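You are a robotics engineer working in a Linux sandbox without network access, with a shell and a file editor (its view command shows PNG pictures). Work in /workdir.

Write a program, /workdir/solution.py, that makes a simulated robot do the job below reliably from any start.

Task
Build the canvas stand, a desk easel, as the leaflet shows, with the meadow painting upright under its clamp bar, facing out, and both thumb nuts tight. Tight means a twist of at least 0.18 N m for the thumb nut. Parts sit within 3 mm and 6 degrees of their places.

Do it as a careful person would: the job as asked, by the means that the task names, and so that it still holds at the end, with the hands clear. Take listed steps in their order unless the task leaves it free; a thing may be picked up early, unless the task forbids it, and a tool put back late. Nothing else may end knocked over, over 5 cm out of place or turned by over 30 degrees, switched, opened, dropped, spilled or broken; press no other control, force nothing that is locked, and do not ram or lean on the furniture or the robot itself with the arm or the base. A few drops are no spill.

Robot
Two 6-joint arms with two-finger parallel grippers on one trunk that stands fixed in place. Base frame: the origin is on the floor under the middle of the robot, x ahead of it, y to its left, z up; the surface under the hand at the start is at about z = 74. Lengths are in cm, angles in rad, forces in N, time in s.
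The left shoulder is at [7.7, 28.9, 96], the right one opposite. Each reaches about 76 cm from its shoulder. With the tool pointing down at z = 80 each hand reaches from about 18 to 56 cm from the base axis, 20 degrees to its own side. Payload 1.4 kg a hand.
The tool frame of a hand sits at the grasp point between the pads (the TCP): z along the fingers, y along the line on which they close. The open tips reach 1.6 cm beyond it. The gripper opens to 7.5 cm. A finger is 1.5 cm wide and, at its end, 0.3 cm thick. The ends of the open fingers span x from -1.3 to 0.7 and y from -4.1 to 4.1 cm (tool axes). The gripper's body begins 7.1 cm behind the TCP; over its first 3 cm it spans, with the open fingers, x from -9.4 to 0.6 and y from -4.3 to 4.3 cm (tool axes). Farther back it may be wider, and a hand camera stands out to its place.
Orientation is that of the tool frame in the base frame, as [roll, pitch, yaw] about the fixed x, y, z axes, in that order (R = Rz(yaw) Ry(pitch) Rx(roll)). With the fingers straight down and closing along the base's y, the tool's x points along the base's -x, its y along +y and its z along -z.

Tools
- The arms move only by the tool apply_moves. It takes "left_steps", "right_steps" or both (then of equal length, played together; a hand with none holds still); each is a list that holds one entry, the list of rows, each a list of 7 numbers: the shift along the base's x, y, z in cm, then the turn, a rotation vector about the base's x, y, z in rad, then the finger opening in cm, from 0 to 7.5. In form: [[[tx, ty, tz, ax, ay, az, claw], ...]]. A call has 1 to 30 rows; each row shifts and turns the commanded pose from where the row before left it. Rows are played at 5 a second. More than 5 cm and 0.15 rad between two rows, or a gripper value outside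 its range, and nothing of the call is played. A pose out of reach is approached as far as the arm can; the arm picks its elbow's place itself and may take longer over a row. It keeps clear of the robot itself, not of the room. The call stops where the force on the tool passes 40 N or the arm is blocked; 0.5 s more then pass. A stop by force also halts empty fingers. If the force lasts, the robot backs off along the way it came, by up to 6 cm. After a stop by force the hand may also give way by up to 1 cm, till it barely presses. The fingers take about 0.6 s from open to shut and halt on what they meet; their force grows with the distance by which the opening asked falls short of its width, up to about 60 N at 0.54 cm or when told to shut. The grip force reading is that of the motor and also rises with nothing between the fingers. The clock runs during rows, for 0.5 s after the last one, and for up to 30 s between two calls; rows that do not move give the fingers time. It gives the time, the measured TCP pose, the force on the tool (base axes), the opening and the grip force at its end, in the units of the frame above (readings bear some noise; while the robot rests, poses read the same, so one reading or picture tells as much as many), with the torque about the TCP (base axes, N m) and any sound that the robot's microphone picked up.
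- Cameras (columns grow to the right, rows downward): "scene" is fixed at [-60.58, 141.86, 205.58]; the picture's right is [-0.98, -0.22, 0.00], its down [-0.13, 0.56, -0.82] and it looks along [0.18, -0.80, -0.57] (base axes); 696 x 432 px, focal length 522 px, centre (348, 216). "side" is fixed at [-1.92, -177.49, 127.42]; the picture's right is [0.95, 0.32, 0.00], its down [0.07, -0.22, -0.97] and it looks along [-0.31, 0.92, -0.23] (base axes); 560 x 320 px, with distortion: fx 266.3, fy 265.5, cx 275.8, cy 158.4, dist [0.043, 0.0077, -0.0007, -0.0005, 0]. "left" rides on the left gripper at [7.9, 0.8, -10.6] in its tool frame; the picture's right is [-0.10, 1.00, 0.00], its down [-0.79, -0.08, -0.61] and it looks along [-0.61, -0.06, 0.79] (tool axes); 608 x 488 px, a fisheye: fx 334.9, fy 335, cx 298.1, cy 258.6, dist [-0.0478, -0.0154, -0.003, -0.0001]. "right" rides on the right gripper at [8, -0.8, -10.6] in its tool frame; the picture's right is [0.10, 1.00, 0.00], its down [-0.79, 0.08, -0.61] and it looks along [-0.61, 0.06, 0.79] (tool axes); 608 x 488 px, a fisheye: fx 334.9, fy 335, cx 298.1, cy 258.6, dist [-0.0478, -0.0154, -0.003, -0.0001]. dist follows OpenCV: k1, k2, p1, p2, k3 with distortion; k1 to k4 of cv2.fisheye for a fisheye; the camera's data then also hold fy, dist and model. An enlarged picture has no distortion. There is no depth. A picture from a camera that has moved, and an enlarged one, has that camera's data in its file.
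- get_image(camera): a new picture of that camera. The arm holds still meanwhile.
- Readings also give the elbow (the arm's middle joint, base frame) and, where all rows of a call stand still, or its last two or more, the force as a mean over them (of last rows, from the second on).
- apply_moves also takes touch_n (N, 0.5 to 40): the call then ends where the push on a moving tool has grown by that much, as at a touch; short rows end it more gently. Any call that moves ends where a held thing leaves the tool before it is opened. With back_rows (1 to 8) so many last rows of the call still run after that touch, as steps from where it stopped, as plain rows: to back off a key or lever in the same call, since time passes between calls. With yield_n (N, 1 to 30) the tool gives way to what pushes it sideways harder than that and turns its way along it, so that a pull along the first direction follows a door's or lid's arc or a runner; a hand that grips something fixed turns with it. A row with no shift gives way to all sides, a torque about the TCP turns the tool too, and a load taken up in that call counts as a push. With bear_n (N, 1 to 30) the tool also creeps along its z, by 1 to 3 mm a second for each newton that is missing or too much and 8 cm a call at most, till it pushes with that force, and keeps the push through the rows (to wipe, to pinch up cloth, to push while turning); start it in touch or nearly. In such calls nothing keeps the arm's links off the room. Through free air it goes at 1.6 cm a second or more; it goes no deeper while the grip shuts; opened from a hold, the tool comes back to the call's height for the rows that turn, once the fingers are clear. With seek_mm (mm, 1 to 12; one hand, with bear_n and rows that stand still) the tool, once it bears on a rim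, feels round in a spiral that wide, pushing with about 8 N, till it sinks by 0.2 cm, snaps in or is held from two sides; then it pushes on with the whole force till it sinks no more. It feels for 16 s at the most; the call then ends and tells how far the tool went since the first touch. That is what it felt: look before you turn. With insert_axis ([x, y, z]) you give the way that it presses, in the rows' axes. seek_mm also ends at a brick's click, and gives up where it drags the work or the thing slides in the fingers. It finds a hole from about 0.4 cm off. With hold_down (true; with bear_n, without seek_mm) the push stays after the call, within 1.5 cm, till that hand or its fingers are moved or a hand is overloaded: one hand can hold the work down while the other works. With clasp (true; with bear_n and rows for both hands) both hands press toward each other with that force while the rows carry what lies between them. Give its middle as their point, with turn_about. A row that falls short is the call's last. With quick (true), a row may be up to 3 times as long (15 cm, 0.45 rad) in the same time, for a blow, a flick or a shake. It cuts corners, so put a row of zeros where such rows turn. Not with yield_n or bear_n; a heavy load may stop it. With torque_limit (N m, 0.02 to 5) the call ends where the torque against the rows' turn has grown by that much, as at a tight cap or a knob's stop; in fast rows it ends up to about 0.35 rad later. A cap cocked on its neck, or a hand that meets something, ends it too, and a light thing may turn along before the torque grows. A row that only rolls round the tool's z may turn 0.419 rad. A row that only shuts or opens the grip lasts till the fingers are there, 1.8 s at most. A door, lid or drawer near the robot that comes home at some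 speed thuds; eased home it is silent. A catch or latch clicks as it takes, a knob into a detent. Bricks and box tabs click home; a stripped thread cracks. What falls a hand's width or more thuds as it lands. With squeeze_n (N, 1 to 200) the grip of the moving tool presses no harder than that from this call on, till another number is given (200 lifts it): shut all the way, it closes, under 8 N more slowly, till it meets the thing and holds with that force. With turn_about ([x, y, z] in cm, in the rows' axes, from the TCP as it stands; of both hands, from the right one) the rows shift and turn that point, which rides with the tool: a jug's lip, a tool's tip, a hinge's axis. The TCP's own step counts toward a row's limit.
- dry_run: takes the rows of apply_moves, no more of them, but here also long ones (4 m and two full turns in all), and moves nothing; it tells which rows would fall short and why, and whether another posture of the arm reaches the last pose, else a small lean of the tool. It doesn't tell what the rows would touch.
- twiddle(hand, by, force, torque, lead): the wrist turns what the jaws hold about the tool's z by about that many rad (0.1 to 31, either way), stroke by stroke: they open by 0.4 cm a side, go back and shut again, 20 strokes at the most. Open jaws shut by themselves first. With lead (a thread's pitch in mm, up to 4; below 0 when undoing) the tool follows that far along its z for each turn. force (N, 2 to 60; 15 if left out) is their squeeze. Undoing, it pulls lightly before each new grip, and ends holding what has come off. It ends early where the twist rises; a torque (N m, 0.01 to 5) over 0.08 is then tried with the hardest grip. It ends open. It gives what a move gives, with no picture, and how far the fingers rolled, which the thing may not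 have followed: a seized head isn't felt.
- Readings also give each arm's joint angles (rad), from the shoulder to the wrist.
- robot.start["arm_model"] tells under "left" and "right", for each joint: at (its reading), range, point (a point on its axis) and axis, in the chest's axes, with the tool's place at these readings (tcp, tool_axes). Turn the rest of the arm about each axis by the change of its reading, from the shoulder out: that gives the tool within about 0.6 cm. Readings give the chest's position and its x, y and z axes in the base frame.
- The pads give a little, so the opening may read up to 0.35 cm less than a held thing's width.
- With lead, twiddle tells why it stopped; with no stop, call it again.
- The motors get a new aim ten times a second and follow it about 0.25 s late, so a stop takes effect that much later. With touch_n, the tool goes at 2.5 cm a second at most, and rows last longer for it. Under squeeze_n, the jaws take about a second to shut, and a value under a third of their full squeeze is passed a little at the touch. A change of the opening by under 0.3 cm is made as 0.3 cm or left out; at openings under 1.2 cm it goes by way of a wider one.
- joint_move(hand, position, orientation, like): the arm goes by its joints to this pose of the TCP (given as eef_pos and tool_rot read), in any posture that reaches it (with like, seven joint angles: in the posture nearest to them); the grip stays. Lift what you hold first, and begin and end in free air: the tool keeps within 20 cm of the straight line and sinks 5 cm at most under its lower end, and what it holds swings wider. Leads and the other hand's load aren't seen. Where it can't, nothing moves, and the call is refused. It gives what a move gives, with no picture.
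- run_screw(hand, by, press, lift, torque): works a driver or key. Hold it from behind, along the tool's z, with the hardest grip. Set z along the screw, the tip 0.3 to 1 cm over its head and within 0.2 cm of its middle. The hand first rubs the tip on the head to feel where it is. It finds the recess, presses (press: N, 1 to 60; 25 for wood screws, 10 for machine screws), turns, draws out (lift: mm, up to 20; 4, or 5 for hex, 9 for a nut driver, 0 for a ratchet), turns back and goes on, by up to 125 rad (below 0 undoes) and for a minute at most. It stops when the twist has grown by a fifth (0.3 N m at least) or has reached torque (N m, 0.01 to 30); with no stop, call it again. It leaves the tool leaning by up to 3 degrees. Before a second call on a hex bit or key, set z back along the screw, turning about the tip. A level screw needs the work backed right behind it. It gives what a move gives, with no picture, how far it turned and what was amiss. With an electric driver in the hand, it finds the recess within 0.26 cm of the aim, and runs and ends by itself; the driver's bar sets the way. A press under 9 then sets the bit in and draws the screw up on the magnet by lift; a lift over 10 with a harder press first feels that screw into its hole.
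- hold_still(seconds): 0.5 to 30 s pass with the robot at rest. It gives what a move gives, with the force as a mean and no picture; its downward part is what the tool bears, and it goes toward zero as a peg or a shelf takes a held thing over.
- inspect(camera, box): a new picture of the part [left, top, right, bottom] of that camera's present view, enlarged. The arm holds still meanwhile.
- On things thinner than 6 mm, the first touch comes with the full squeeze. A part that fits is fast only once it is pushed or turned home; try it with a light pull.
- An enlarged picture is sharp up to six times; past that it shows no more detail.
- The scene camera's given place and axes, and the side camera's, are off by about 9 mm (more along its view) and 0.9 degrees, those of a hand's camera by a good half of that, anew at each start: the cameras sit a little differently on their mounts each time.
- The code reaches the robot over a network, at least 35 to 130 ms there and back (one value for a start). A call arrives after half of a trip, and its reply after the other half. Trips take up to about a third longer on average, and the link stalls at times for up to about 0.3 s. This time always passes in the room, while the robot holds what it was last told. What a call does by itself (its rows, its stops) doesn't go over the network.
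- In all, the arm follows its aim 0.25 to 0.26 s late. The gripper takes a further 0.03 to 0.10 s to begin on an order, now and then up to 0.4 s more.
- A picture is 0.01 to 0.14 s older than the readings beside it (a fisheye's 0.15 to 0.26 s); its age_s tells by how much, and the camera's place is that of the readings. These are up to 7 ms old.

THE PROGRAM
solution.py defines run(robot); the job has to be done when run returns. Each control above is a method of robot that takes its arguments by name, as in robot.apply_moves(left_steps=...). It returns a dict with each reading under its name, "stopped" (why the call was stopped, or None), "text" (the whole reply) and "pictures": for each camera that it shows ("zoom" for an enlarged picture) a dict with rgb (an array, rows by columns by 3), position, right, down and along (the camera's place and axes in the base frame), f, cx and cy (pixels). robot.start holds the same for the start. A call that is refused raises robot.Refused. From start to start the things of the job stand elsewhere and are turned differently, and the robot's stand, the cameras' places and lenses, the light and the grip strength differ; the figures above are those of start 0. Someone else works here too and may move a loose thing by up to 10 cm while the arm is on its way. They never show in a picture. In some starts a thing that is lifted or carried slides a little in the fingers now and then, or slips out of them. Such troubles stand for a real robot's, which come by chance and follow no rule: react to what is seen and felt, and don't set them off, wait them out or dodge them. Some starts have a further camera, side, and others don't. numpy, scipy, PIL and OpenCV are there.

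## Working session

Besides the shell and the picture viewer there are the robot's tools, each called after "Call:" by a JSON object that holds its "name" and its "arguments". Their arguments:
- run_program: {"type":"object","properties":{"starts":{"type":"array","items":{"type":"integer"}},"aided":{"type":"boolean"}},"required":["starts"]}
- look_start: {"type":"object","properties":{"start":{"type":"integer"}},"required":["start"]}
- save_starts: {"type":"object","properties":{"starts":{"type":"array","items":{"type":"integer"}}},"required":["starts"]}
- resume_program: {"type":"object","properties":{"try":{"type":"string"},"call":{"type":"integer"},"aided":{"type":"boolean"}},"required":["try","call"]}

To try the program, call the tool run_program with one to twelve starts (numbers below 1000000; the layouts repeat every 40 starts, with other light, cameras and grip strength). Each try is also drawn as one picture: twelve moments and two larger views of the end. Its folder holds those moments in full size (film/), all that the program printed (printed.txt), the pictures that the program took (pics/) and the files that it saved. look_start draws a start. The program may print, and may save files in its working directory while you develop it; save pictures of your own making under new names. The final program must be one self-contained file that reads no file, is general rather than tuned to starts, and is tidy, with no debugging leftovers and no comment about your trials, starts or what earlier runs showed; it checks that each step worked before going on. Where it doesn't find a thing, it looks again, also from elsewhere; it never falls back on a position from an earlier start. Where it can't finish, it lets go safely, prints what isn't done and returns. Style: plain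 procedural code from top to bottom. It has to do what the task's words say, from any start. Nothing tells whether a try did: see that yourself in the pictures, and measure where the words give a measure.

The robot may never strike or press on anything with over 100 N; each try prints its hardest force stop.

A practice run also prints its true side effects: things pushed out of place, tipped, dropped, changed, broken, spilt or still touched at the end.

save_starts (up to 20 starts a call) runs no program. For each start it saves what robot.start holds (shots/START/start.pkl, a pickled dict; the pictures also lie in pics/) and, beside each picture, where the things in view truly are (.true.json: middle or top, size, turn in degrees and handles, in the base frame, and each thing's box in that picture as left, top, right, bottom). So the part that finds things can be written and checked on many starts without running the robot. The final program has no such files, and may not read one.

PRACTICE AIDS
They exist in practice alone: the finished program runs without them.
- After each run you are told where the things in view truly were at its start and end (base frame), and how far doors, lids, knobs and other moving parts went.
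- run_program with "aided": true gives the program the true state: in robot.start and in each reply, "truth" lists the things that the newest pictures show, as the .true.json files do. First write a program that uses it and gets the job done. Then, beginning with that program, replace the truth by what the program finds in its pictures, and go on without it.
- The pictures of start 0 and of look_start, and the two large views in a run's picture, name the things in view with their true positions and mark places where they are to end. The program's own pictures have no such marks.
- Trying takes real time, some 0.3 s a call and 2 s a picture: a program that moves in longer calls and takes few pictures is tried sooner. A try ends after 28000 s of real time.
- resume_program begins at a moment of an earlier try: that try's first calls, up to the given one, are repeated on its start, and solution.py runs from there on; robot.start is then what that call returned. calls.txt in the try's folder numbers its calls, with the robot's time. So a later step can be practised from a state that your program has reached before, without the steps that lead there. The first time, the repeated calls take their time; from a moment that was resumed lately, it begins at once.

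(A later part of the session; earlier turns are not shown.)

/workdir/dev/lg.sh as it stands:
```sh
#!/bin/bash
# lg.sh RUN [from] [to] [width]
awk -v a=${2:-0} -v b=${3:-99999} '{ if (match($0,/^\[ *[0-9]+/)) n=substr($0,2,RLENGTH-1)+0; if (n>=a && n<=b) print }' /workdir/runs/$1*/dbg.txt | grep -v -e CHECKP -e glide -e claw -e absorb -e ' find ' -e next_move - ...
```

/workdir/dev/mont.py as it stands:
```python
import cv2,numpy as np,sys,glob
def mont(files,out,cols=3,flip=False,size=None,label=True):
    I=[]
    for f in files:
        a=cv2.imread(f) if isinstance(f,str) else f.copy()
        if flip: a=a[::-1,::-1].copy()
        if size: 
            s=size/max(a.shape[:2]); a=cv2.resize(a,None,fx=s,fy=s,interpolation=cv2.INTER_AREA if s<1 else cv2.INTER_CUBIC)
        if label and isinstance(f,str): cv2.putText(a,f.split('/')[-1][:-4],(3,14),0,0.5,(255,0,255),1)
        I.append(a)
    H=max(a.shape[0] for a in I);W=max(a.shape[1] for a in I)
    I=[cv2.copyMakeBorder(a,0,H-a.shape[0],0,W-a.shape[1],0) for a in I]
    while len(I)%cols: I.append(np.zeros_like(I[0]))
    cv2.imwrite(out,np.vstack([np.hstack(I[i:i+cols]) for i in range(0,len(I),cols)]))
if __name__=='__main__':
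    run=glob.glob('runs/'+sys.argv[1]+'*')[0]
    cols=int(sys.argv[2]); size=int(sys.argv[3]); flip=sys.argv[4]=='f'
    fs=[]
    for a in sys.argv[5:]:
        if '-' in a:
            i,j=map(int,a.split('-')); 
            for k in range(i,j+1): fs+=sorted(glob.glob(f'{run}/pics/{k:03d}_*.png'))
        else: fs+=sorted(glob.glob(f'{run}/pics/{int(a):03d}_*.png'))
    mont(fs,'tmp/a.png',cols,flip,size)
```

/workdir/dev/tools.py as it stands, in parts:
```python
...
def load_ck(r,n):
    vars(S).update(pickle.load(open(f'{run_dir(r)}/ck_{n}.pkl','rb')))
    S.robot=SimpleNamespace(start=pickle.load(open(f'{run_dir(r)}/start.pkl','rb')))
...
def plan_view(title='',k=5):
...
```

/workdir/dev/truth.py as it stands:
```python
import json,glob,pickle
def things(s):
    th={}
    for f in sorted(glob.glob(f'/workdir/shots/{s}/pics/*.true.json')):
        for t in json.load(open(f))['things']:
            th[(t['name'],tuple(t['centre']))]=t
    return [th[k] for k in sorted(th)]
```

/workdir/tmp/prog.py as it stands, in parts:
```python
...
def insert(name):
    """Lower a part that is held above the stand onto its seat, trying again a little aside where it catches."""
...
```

Call:
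{"name": "run_program", "arguments": {"starts": [14,6,16,8,1,17], "aided": true}}

```text
start 14: the program ran to its end; ended at 2087 s after 1259 calls; force stops 0; side effects: none; picture: runs/024_start14/film.png
truly, at the start (base frame, cm): easel base middle [51.2, -4.4, 77.2], turned -90.0 degrees; easel upright middle [43.8, 11.7, 74.6], turned -94.0 degrees; easel upright middle [41.4, 18.6, 74.6], turned -82.0 degrees; easel ledge middle [46.9, 44.3, 75.0], turned 151.0 degrees; back rail middle [35.9, -16.4, 74.9], turned -98.0 degrees; clamp bar middle [50.6, -27.4, 75.0], turned 180.0 degrees; head rail middle [45.5, -46.0, 74.6], turned -158.0 degrees; poppy meadow painting middle [69.5, -23.1, 81.3], turned -88.0 degrees; small brush cup middle [38.4, 32.4, 76.1], turned -20.0 degrees; thumb nut middle [69.5, -1.2, 74.7], turned -109.0 degrees; thumb nut middle [30.8, 5.3, 74.7], turned 15.0 degrees; canvas rest middle [69.5, -23.1, 75.4], turned -88.0 degrees
truly, at the end (base frame, cm): easel base middle [40.4, -10.8, 77.2], turned 113.0 degrees; easel upright middle [38.7, -18.0, 88.0], turned -68.0 degrees; easel upright middle [34.0, -7.0, 88.0], turned -67.0 degrees; easel ledge middle [38.9, -11.4, 81.5], turned 113.0 degrees; back rail middle [36.1, -12.7, 89.3], turned 113.0 degrees; clamp bar middle [36.1, -12.7, 94.9], turned 113.0 degrees; head rail middle [34.3, -13.3, 97.6], turned -67.0 degrees; poppy meadow painting middle [38.3, -11.6, 88.3], turned 113.0 degrees; small brush cup middle [38.4, 32.4, 76.1], turned -20.0 degrees; thumb nut middle [31.8, -8.0, 98.9], turned -39.0 degrees; thumb nut middle [36.6, -19.0, 98.9], turned -46.0 degrees
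[240] Setback: the upright 1 does not go onto its place.
[673] The nut 1 is tightened to about 0.38 N m.
[731] Setback: no suitable grip was found for the nut 2.
[819] Setback: the nut 2 does not get tight.
[833] Setback: the nut 2 does not get tight.
[850] Setback: the nut 2 does not get tight.
[1046] Setback: the nut 2 does not get tight.
[1103] Setback: the nut 2 does not get tight.
[1257] Setback: the nut 2 does not get tight.
[1257] Giving up: there were too many setbacks.
[1259] Not done: nut 2, cup.
calls 1259 clock 2086.7 real 2926

start 6: the program ran to its end; ended at 2240 s after 1053 calls; force stops 1, the hardest at 46 N; side effects: ez rail is still touched; ez painting is still touched; picture: runs/024_start6/film.png
truly, at the start (base frame, cm): easel base middle [53.6, 3.8, 77.2], turned -109.0 degrees; easel upright middle [50.4, 21.7, 74.6], turned -88.0 degrees; easel upright middle [45.4, 29.0, 74.6], turned -94.0 degrees; easel ledge middle [59.0, 40.7, 75.0], turned 11.0 degrees; back rail middle [37.0, -2.3, 74.9], turned 77.0 degrees; clamp bar middle [76.7, -14.3, 75.0], turned 81.0 degrees; head rail middle [50.9, -30.0, 74.6], turned -86.0 degrees; poppy meadow painting middle [58.2, -23.1, 81.3], turned -80.0 degrees; small brush cup middle [34.5, 52.9, 76.1], turned -111.0 degrees; thumb nut middle [40.8, -21.2, 74.7], turned 49.0 degrees; thumb nut middle [41.5, 34.9, 74.7], turned -176.0 degrees; canvas rest middle [58.2, -23.1, 75.4], turned -80.0 degrees
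truly, at the end (base frame, cm): easel base middle [27.3, -26.6, 77.3], turned 124.0 degrees; easel upright middle [23.7, -34.1, 87.5], turned -56.0 degrees; easel upright middle [17.3, -24.2, 85.3], turned -56.0 degrees; easel ledge middle [24.6, -27.6, 80.9], turned 124.0 degrees; back rail middle [19.7, -29.4, 87.9], turned 124.0 degrees; clamp bar middle [33.0, -25.9, 79.2], turned 101.0 degrees; head rail middle [40.3, -27.6, 74.6], turned -50.0 degrees; poppy meadow painting middle [21.4, -26.8, 87.1], turned 122.0 degrees; small brush cup middle [34.5, 52.9, 76.1], turned -111.0 degrees; thumb nut middle [30.0, -53.5, 74.7], turned 142.0 degrees; thumb nut middle [41.5, 34.9, 74.7], turned -176.0 degrees; canvas rest middle [37.7, -16.9, 75.4], turned -55.0 degrees
[547] Setback: no suitable grip was found for the clamp bar.
[691] Setback: the clamp bar did not stay on its place.
[763] Setback: the base was not found.
[835] Setback: the base was not found.
[907] Setback: the base was not found.
[979] Setback: the base was not found.
[1051] Setback: the base was not found.
[1051] Giving up: there were too many setbacks.
[1053] Not done: clamp bar, head rail, nut 1, nut 2, cup.
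calls 1053 clock 2239.5 real 3584

start 16: the program ran to its end; ended at 1300 s after 727 calls; force stops 0; side effects: none; picture: runs/024_start16/film.png
truly, at the start (base frame, cm): easel base middle [52.2, 2.3, 77.2], turned 87.0 degrees; easel upright middle [54.6, 17.2, 74.6], turned -94.0 degrees; easel upright middle [48.8, 22.9, 74.6], turned -89.0 degrees; easel ledge middle [42.7, 39.2, 75.0], turned 89.0 degrees; back rail middle [50.3, -22.2, 74.9], turned -94.0 degrees; clamp bar middle [44.1, -36.3, 75.0], turned 0.0 degrees; head rail middle [73.9, -34.8, 74.6], turned 79.0 degrees; poppy meadow painting middle [58.5, -27.0, 81.3], turned -77.0 degrees; small brush cup middle [57.8, 31.5, 76.1], turned -152.0 degrees; thumb nut middle [65.4, 2.4, 74.7], turned -15.0 degrees; thumb nut middle [38.3, 5.1, 74.7], turned -61.0 degrees
truly, at the end (base frame, cm): easel base middle [41.0, -12.1, 77.2], turned 91.0 degrees; easel upright middle [36.5, -6.0, 88.0], turned -89.0 degrees; easel upright middle [36.8, -18.0, 88.0], turned -89.0 degrees; easel ledge middle [39.3, -12.0, 81.5], turned 91.0 degrees; back rail middle [36.3, -12.0, 89.3], turned -89.0 degrees; clamp bar middle [36.4, -11.8, 94.9], turned 91.0 degrees; head rail middle [59.4, -4.5, 74.6], turned 87.0 degrees; poppy meadow painting middle [38.7, -12.1, 88.3], turned 91.0 degrees; small brush cup middle [57.8, 31.5, 76.1], turned -152.0 degrees; thumb nut middle [65.4, 2.4, 74.7], turned -15.0 degrees; thumb nut middle [38.3, 5.1, 74.7], turned -61.0 degrees
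[547] Setback: no suitable grip was found for the head rail.
[655] Setback: the fingers did not close on the head rail.
[668] Setback: the fingers did not close on the head rail.
[681] Setback: the fingers did not close on the head rail.
[696] Setback: the fingers did not close on the head rail.
[710] Setback: the fingers did not close on the head rail.
[725] Setback: the fingers did not close on the head rail.
[725] Giving up: there were too many setbacks.
[727] Not done: head rail, nut 1, nut 2, cup.
calls 727 clock 1299.8 real 1308

start 8: the program ran to its end; ended at 1363 s after 749 calls; force stops 0; side effects: none; picture: runs/024_start8/film.png
truly, at the start (base frame, cm): easel base middle [52.0, 4.2, 77.2], turned -155.0 degrees; easel upright middle [48.1, 21.2, 74.6], turned -83.0 degrees; easel upright middle [44.3, 27.8, 74.6], turned -89.0 degrees; easel ledge middle [65.0, 39.6, 75.0], turned 87.0 degrees; back rail middle [38.2, -11.4, 74.9], turned 2.0 degrees; clamp bar middle [40.8, -19.5, 75.0], turned 4.0 degrees; head rail middle [39.1, -31.7, 74.6], turned 41.0 degrees; poppy meadow painting middle [57.8, -25.1, 81.3], turned -100.0 degrees; small brush cup middle [57.1, 41.6, 76.1], turned -93.0 degrees; thumb nut middle [34.8, 2.4, 74.7], turned 146.0 degrees; thumb nut middle [30.9, -3.0, 74.7], turned -163.0 degrees; canvas rest middle [57.8, -25.1, 75.4], turned -100.0 degrees
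truly, at the end (base frame, cm): easel base middle [39.2, -27.6, 77.2], turned 98.0 degrees; easel upright middle [35.6, -34.1, 88.0], turned -82.0 degrees; easel upright middle [34.0, -22.3, 88.0], turned 98.0 degrees; easel ledge middle [37.5, -27.9, 81.5], turned 98.0 degrees; back rail middle [34.5, -28.3, 89.3], turned -82.0 degrees; clamp bar middle [34.5, -28.3, 94.9], turned 98.0 degrees; head rail middle [32.6, -28.6, 97.6], turned -82.0 degrees; poppy meadow painting middle [36.9, -28.0, 88.3], turned 98.0 degrees; small brush cup middle [43.9, -19.3, 78.3], turned -171.0 degrees; thumb nut middle [31.7, -22.7, 98.9], turned -35.0 degrees; thumb nut middle [33.3, -34.4, 98.9], turned 169.0 degrees
[75] Setback: the base is not where it was.
[79] Setback: the base is not where it was.
[408] Setback: the painting is not where it was.
[627] The nut 1 is tightened to about 0.33 N m.
[722] The nut 2 is tightened to about 0.35 N m.
[749] The stand is built.
calls 749 clock 1363.4 real 1623

start 1: the program ran to its end; ended at 448 s after 297 calls; force stops 0; side effects: none; picture: runs/024_start1/film.png
truly, at the start (base frame, cm): easel base middle [47.0, -7.3, 77.2], turned -97.0 degrees; easel upright middle [49.0, 10.0, 74.6], turned -100.0 degrees; easel upright middle [44.8, 18.1, 74.6], turned -82.0 degrees; easel ledge middle [21.9, 25.5, 75.0], turned 89.0 degrees; back rail middle [26.4, -19.9, 74.9], turned -22.0 degrees; clamp bar middle [32.0, -29.0, 75.0], turned 0.0 degrees; head rail middle [32.3, -41.3, 74.6], turned 152.0 degrees; poppy meadow painting middle [53.0, -33.2, 81.3], turned -80.0 degrees; small brush cup middle [51.4, 34.1, 76.1], turned -89.0 degrees; thumb nut middle [28.6, 23.5, 74.7], turned -38.0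 degrees; thumb nut middle [33.3, -1.6, 74.7], turned 122.0 degrees; canvas rest middle [53.0, -33.2, 75.4], turned -80.0 degrees
truly, at the end (base frame, cm): easel base middle [41.6, -9.5, 77.2], turned 115.0 degrees; easel upright middle [40.0, -16.8, 88.0], turned 115.0 degrees; easel upright middle [35.0, -5.8, 88.0], turned -65.0 degrees; easel ledge middle [21.9, 25.5, 75.0], turned 89.0 degrees; back rail middle [26.4, -19.9, 74.9], turned -22.0 degrees; clamp bar middle [32.0, -29.0, 75.0], turned 0.0 degrees; head rail middle [32.3, -41.3, 74.6], turned 152.0 degrees; poppy meadow painting middle [53.0, -33.2, 81.3], turned -80.0 degrees; small brush cup middle [51.4, 34.1, 76.1], turned -89.0 degrees; thumb nut middle [28.4, -50.3, 74.7], turned -174.0 degrees; canvas rest middle [53.0, -33.2, 75.4], turned -80.0 degrees
[204] Setback: the fingers did not close on the ledge.
[219] Setback: the fingers did not close on the ledge.
[234] Setback: the fingers did not close on the ledge.
[249] Setback: the fingers did not close on the ledge.
[264] Setback: the fingers did not close on the ledge.
[279] Setback: the fingers did not close on the ledge.
[294] Setback: the fingers did not close on the ledge.
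[295] Giving up: there were too many setbacks.
[297] Not done: ledge, back rail, painting, clamp bar, head rail, nut 1, nut 2, cup.
calls 297 clock 448.3 real 502

start 17: the program ran to its end; ended at 684 s after 330 calls; force stops 3, the hardest at 50 N; side effects: none; picture: runs/024_start17/film.png
truly, at the start (base frame, cm): easel base middle [62.4, -8.4, 77.2], turned -97.0 degrees; easel upright middle [57.3, 7.6, 74.6], turned -92.0 degrees; easel upright middle [58.5, 12.0, 74.6], turned -90.0 degrees; easel ledge middle [54.6, 21.1, 75.0], turned 22.0 degrees; back rail middle [49.8, -26.2, 74.9], turned 21.0 degrees; clamp bar middle [46.8, -36.5, 75.0], turned 0.0 degrees; head rail middle [52.3, -47.8, 74.6], turned 125.0 degrees; poppy meadow painting middle [74.1, -34.0, 81.3], turned -113.0 degrees; small brush cup middle [52.0, 34.0, 76.1], turned 103.0 degrees; thumb nut middle [42.9, -12.7, 74.7], turned 143.0 degrees; thumb nut middle [42.5, 0.8, 74.7], turned -180.0 degrees
truly, at the end (base frame, cm): easel base middle [49.7, 23.8, 79.1], turned 84.0 degrees; easel upright middle [57.3, 7.6, 74.6], turned -92.0 degrees; easel upright middle [58.6, 11.4, 74.6], turned -91.0 degrees; easel ledge middle [51.8, 45.5, 75.0], turned -29.0 degrees; back rail middle [49.8, -26.2, 74.9], turned 21.0 degrees; clamp bar middle [46.8, -36.5, 75.0], turned 0.0 degrees; head rail middle [52.3, -47.8, 74.6], turned 125.0 degrees; poppy meadow painting middle [74.1, -34.0, 81.3], turned -113.0 degrees; small brush cup middle [52.7, 36.1, 76.4], turned 90.0 degrees; thumb nut middle [42.9, -12.7, 74.7], turned 143.0 degrees; thumb nut middle [42.5, 0.8, 74.7], turned -180.0 degrees
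[84] Setback: the place for the base is taken.
[90] Setback: the left hand was stopped: stopped in row 6 (left hand): the force on the tool passed its limit at 50 N (the readings are from after the stop); the commanded pose is now the measured one.
[96] Setback: the left hand was stopped: stopped in row 6 (left hand): the force on the tool passed its limit at 47 N (the readings are from after the stop); the commanded pose is now the measured one.
[102] Setback: the left hand was stopped: stopped in row 4 (left hand): the force on the tool passed its limit at 45 N (the readings are from after the stop); the commanded pose is now the measured one.
[178] Setback: the cup was not found.
[247] Setback: the cup was not found.
[328] Setback: the cup was not found.
[328] Giving up: there were too many setbacks.
[330] Not done: upright 1, upright 2, ledge, back rail, painting, clamp bar, head rail, nut 1, nut 2, cup.
calls 330 clock 683.6 real 692
```

```bash
cd /workdir; pkill -f "sleep 120"; tail -30 tmp/mon.txt | head -24; df -h /workdir | tail -1; du -sh runs; bash dev/lg.sh 024_start17 0 125 150
```

```text
Mem:            3984         298        3766          13          87        3686
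  PID %CPU   RSS CMD
    1  0.3 13956 /process_api --firecracker-init --addr 0.0.0.0:2024 --max-ws-buffer-size 32768 --block-local-connection
 7157  0.1     0 [kdamond.0]
 6716  0.0     0 [kworker/1:1-mm_percpu_wq]
 6843  0.0     0 [kworker/0:1-cgroup_pidlist_destroy]
   15  0.0     0 [rcu_preempt]
   43  0.0     0 [khugepaged]
07:17:13
Mem:            3984         299        3765          13          87        3685
  PID %CPU   RSS CMD
    1  0.3 13956 /process_api --firecracker-init --addr 0.0.0.0:2024 --max-ws-buffer-size 32768 --block-local-connection
 7157  0.1     0 [kdamond.0]
 6716  0.0     0 [kworker/1:1-mm_percpu_wq]
 6843  0.0     0 [kworker/0:1-mm_percpu_wq]
   15  0.0     0 [rcu_preempt]
   43  0.0     0 [khugepaged]
07:19:13
Mem:            3984         299        3765          13          87        3684
  PID %CPU   RSS CMD
    1  0.3 13956 /process_api --firecracker-init --addr 0.0.0.0:2024 --max-ws-buffer-size 32768 --block-local-connection
/dev/vda        252G  5.5G   76G   7% /
3.8G	runs
[   0    0.0] > survey 
[  32   84.9] < survey   98.9s
[  32   84.9] > place_base 
[  32   84.9] > choose_site 
[  32   84.9] < choose_site   5.4s
[  32   84.9] > clear_site 
[  32   84.9] > take left ledge
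[  42  105.1] > put_down ledge
[  50  120.1] < clear_site   39.5s
[  50  120.1] > take right base
[  61  135.5] > put_down base
[  70  151.5] > take left base 7
[  82  172.2] > put_down base
[  84  178.9] < place_base  TROUBLE the place for the base is taken
[  84  178.9] PRINT Setback: the place for the base is taken.
[  85  182.4] > place_base 
[  85  182.4] > clear_site 
[  85  182.4] > take left cup
[  89  192.1] STOPPED apply_moves stopped in row 6 (left hand): the force on the tool passed its limit at 50 N (the readings are from after the stop);
[  90  193.2] < clear_site  TROUBLE the left hand was stopped: stopped in row 6 (left hand): the force on the tool passed its limit at 50 N (the readi
[  90  193.2] < place_base  TROUBLE the left hand was stopped: stopped in row 6 (left hand): the force on the tool passed its limit at 50 N (the readi
[  90  193.2] PRINT Setback: the left hand was stopped: stopped in row 6 (left hand): the force on the tool passed its limit at 50 N (the readings are
[  91  195.7] > place_base 
[  91  195.7] > clear_site 
[  91  195.7] > take left cup
[  95  204.8] STOPPED apply_moves stopped in row 6 (left hand): the force on the tool passed its limit at 47 N (the readings are from after the stop);
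[  96  205.8] < clear_site  TROUBLE the left hand was stopped: stopped in row 6 (left hand): the force on the tool passed its limit at 47 N (the readi
[  96  205.8] < place_base  TROUBLE the left hand was stopped: stopped in row 6 (left hand): the force on the tool passed its limit at 47 N (the readi
[  96  205.8] PRINT Setback: the left hand was stopped: stopped in row 6 (left hand): the force on the tool passed its limit at 47 N (the readings are
[  97  208.4] > place_base 
[  97  208.4] > clear_site 
[  97  208.4] > take left cup
[ 101  218.8] STOPPED apply_moves stopped in row 4 (left hand): the force on the tool passed its limit at 45 N (the readings are from after the stop);
[ 102  219.9] < clear_site  TROUBLE the left hand was stopped: stopped in row 4 (left hand): the force on the tool passed its limit at 45 N (the readi
[ 102  219.9] < place_base  TROUBLE the left hand was stopped: stopped in row 4 (left hand): the force on the tool passed its limit at 45 N (the readi
[ 102  219.9] PRINT Setback: the left hand was stopped: stopped in row 4 (left hand): the force on the tool passed its limit at 45 N (the readings are
[ 103  222.4] > place_base 
[ 103  222.4] > view 
[ 106  228.4] < view   6.3s
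[ 106  228.4] > view 
[ 109  233.8] < view   5.5s
[ 109  233.8] > view 
[ 112  238.3] < view   4.3s
[ 112  238.3] > view 
[ 115  242.9] < view   4.7s
[ 115  242.9] > view 
[ 118  247.4] < view   4.5s
[ 118  247.4] > view 
[ 121  251.0] < view   4.2s
[ 121  251.0] > view 
[ 124  254.4] < view   4.4s
[ 124  254.4] > view 
```

View /workdir/runs/024_start17/film.png

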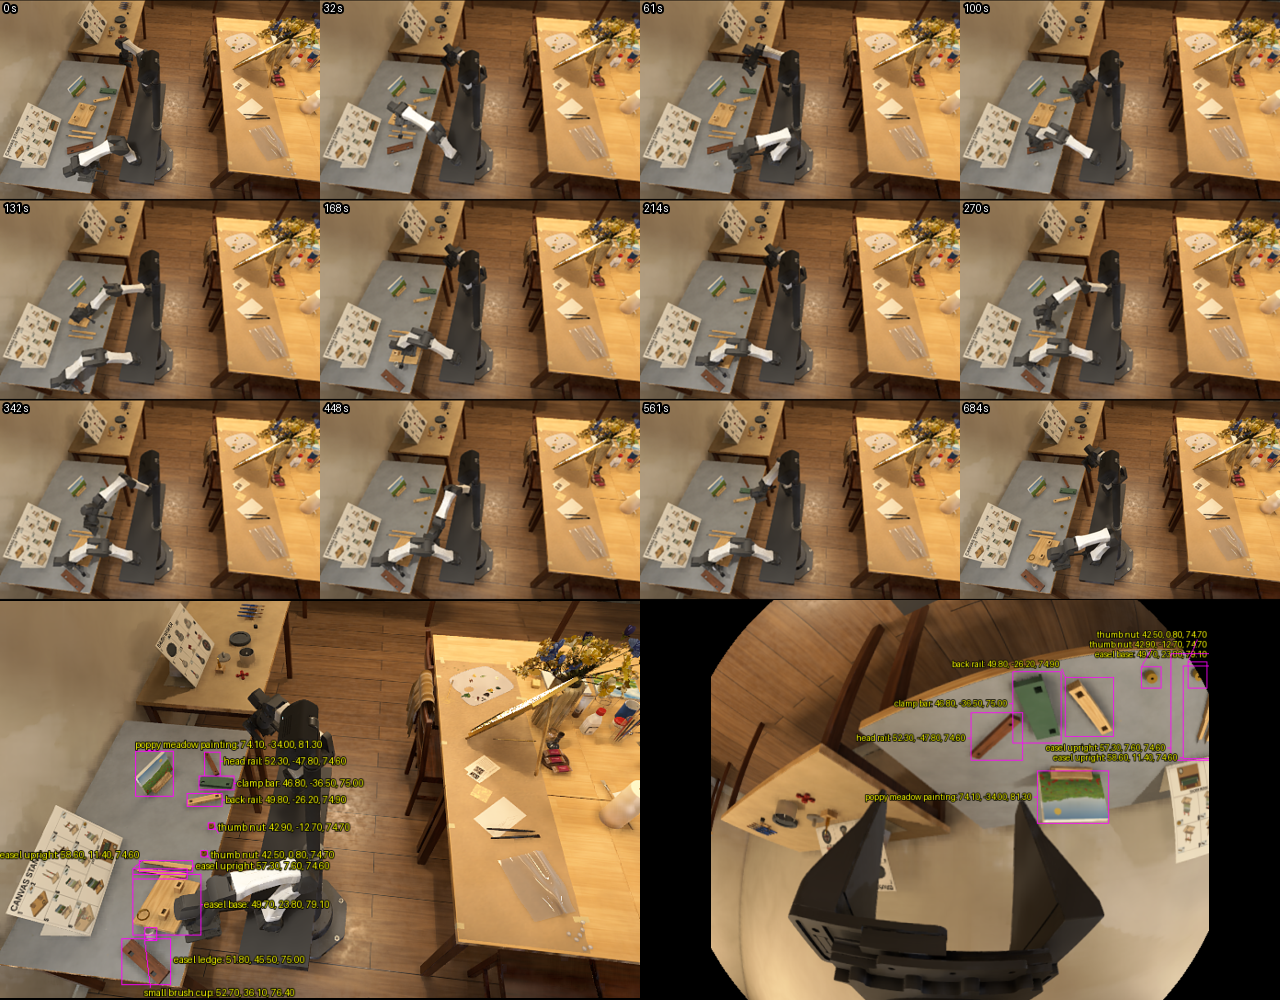

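```bash
cd /workdir; for d in runs/024*; do echo $d $(stat -c %y $d/start.pkl | cut -c12-19) $(stat -c %y $d/log.pkl | cut -c12-19) $(stat -c %y $d/film.png | cut -c12-19); done; grep -e 'cup' runs/024_start17/dbg.txt | sed -E 's/(leaflet|base|rest|painting|ledge|clamp bar|back rail|head rail|upright [12]|nut [12])(=[0-9.]+\/[0-9.]+|:\([-0-9.,]+\)) //g' | cut -c1-100 | head -34; cat > tmp/v1.py <<'E'
import sys; sys.path.insert(0,'/workdir/dev')
from tools import *
ims=[]
for n in sys.argv[2:]:
    load_ck(sys.argv[1],int(n)); ims.append(plan_view(n,4))
cv2.imwrite('/workdir/tmp/a.png',np.hstack(ims))
E
python3 tmp/v1.py 024_start17 50 82 85
```

```text
runs/024_start1 05:14:09 05:22:30 00:00:00
runs/024_start14 05:14:08 06:02:54 00:00:00
runs/024_start16 05:14:08 05:35:56 00:00:00
runs/024_start17 05:14:28 05:26:00 00:00:00
runs/024_start6 05:14:26 06:14:09 00:00:00
runs/024_start8 05:14:07 05:41:10 00:00:00
[   5    9.2]   discover cup [0.68 0.8 ] cup:(3.4,-0.5,-0.0)
[   7   20.3] absorb left  cup=0.76/2.93 2.1s
[   9   25.8] absorb left  cup=0.68/0.51 1.7s
[  20   55.8] absorb right  cup=0.42/6.52 3.8s
[  22   60.8] absorb right  cup=0.29/1.43 5.1s
[  24   65.7] absorb right  cup=0.36/0.45 3.1s
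[  26   71.0] absorb right  cup=0.31/0.29 2.6s
[  28   75.7] absorb right  cup=0.45/0.32 0.9s
[  32   84.9] absorb right  cup=0.34/0.31 0.7s
[  32   84.9] CHECKPOINT place_base  cup:(-0.9,2.1,-0.0) head rail:(1.0,1.8,-0.1)
[  32   84.9] > find cup
[  32   84.9] < find cup  0.0s
[  32   84.9] CHECKPOINT clear_site  cup:(-0.9,2.1,-0.0) head rail:(1.0,1.8,-0.1)
[  32   84.9] CHECKPOINT take left ledge cup:(-0.9,2.1,-0.0) head rail:(1.0,1.8,-0.1)
[  35   97.2] absorb left  cup=0.68/0.52 1.2s
[  38  100.9] absorb left  cup=0.62/0.26 0.2s
[  42  105.1] absorb left  cup=0.69/0.15 0.5s
[  42  105.1] CHECKPOINT put_down ledge cup:(-1.0,2.6,-0.0) head rail:(1.0,1.8,-0.1)
[  44  110.4] absorb left  cup=0.13/0.25 1.2s
[  46  114.4] absorb left  cup=0.11/0.30 0.8s
[  46  114.4]   discover cup [0.29 0.  ] 
[  50  120.1]   discover cup [0.43 0.43] 
[  53  126.9]   discover cup [0.24 0.  ] 
[  55  129.2]   discover cup [0.21 0.  ] 
[  61  135.5]   discover cup [0.16 0.  ] 
[  63  142.3]   discover cup [0.18 0.  ] 
[  66  146.6]   discover cup [0.23 0.  ] 
[  70  151.5]   discover cup [0.32 0.14] 
[  74  163.6]   discover cup [0.57 0.79] cup:(-1.3,2.1,-0.0)
[  77  167.0] absorb left  cup=0.57/0.13 0.4s
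[  82  172.2] absorb left  cup=0.59/0.33 0.8s
[  82  172.2] CHECKPOINT put_down base cup:(-1.4,2.1,-0.0)
[  85  182.4] CHECKPOINT place_base  cup:(-1.3,2.0,-0.0)
[  85  182.4] > find cup
```

View /workdir/tmp/a.png

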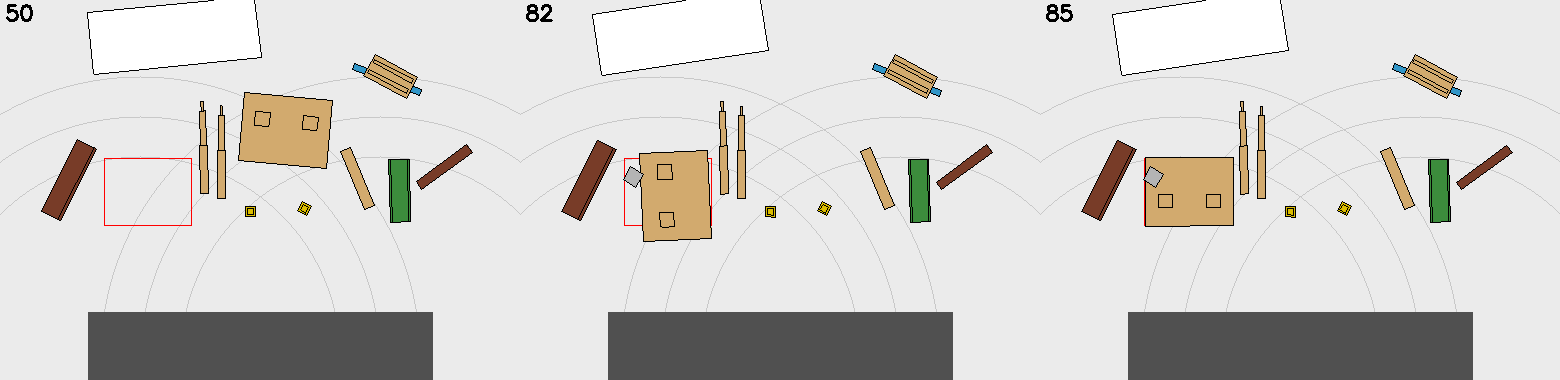

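```bash
cd /workdir; ps aux | grep -E "mon|while" | head; ls; wc -l src/*.py; ls runs | tail -12
```

```text
root      7157  0.1  0.0      0     0 ?        I    06:50   0:02 [kdamond.0]
agent     7538  0.0  0.0   4320  2680 ?        S    07:21   0:00 grep -E mon|while
__pycache__
dev
pics
runs
shots
solution.py
src
start0
tmp
   127 src/1_geometry.py
   202 src/2_shapes.py
    80 src/3_arms.py
   133 src/4_estimate.py
   379 src/5_vision.py
   130 src/6_planning.py
   207 src/6b_grips.py
   128 src/7_motion.py
   474 src/8_steps.py
   198 src/8b_mount.py
    83 src/8c_screw.py
    74 src/9_main.py
  2215 total
020_start0
021_start0
022_start14
022_start15
023_start14
023_start15
024_start1
024_start14
024_start16
024_start17
024_start6
024_start8
```

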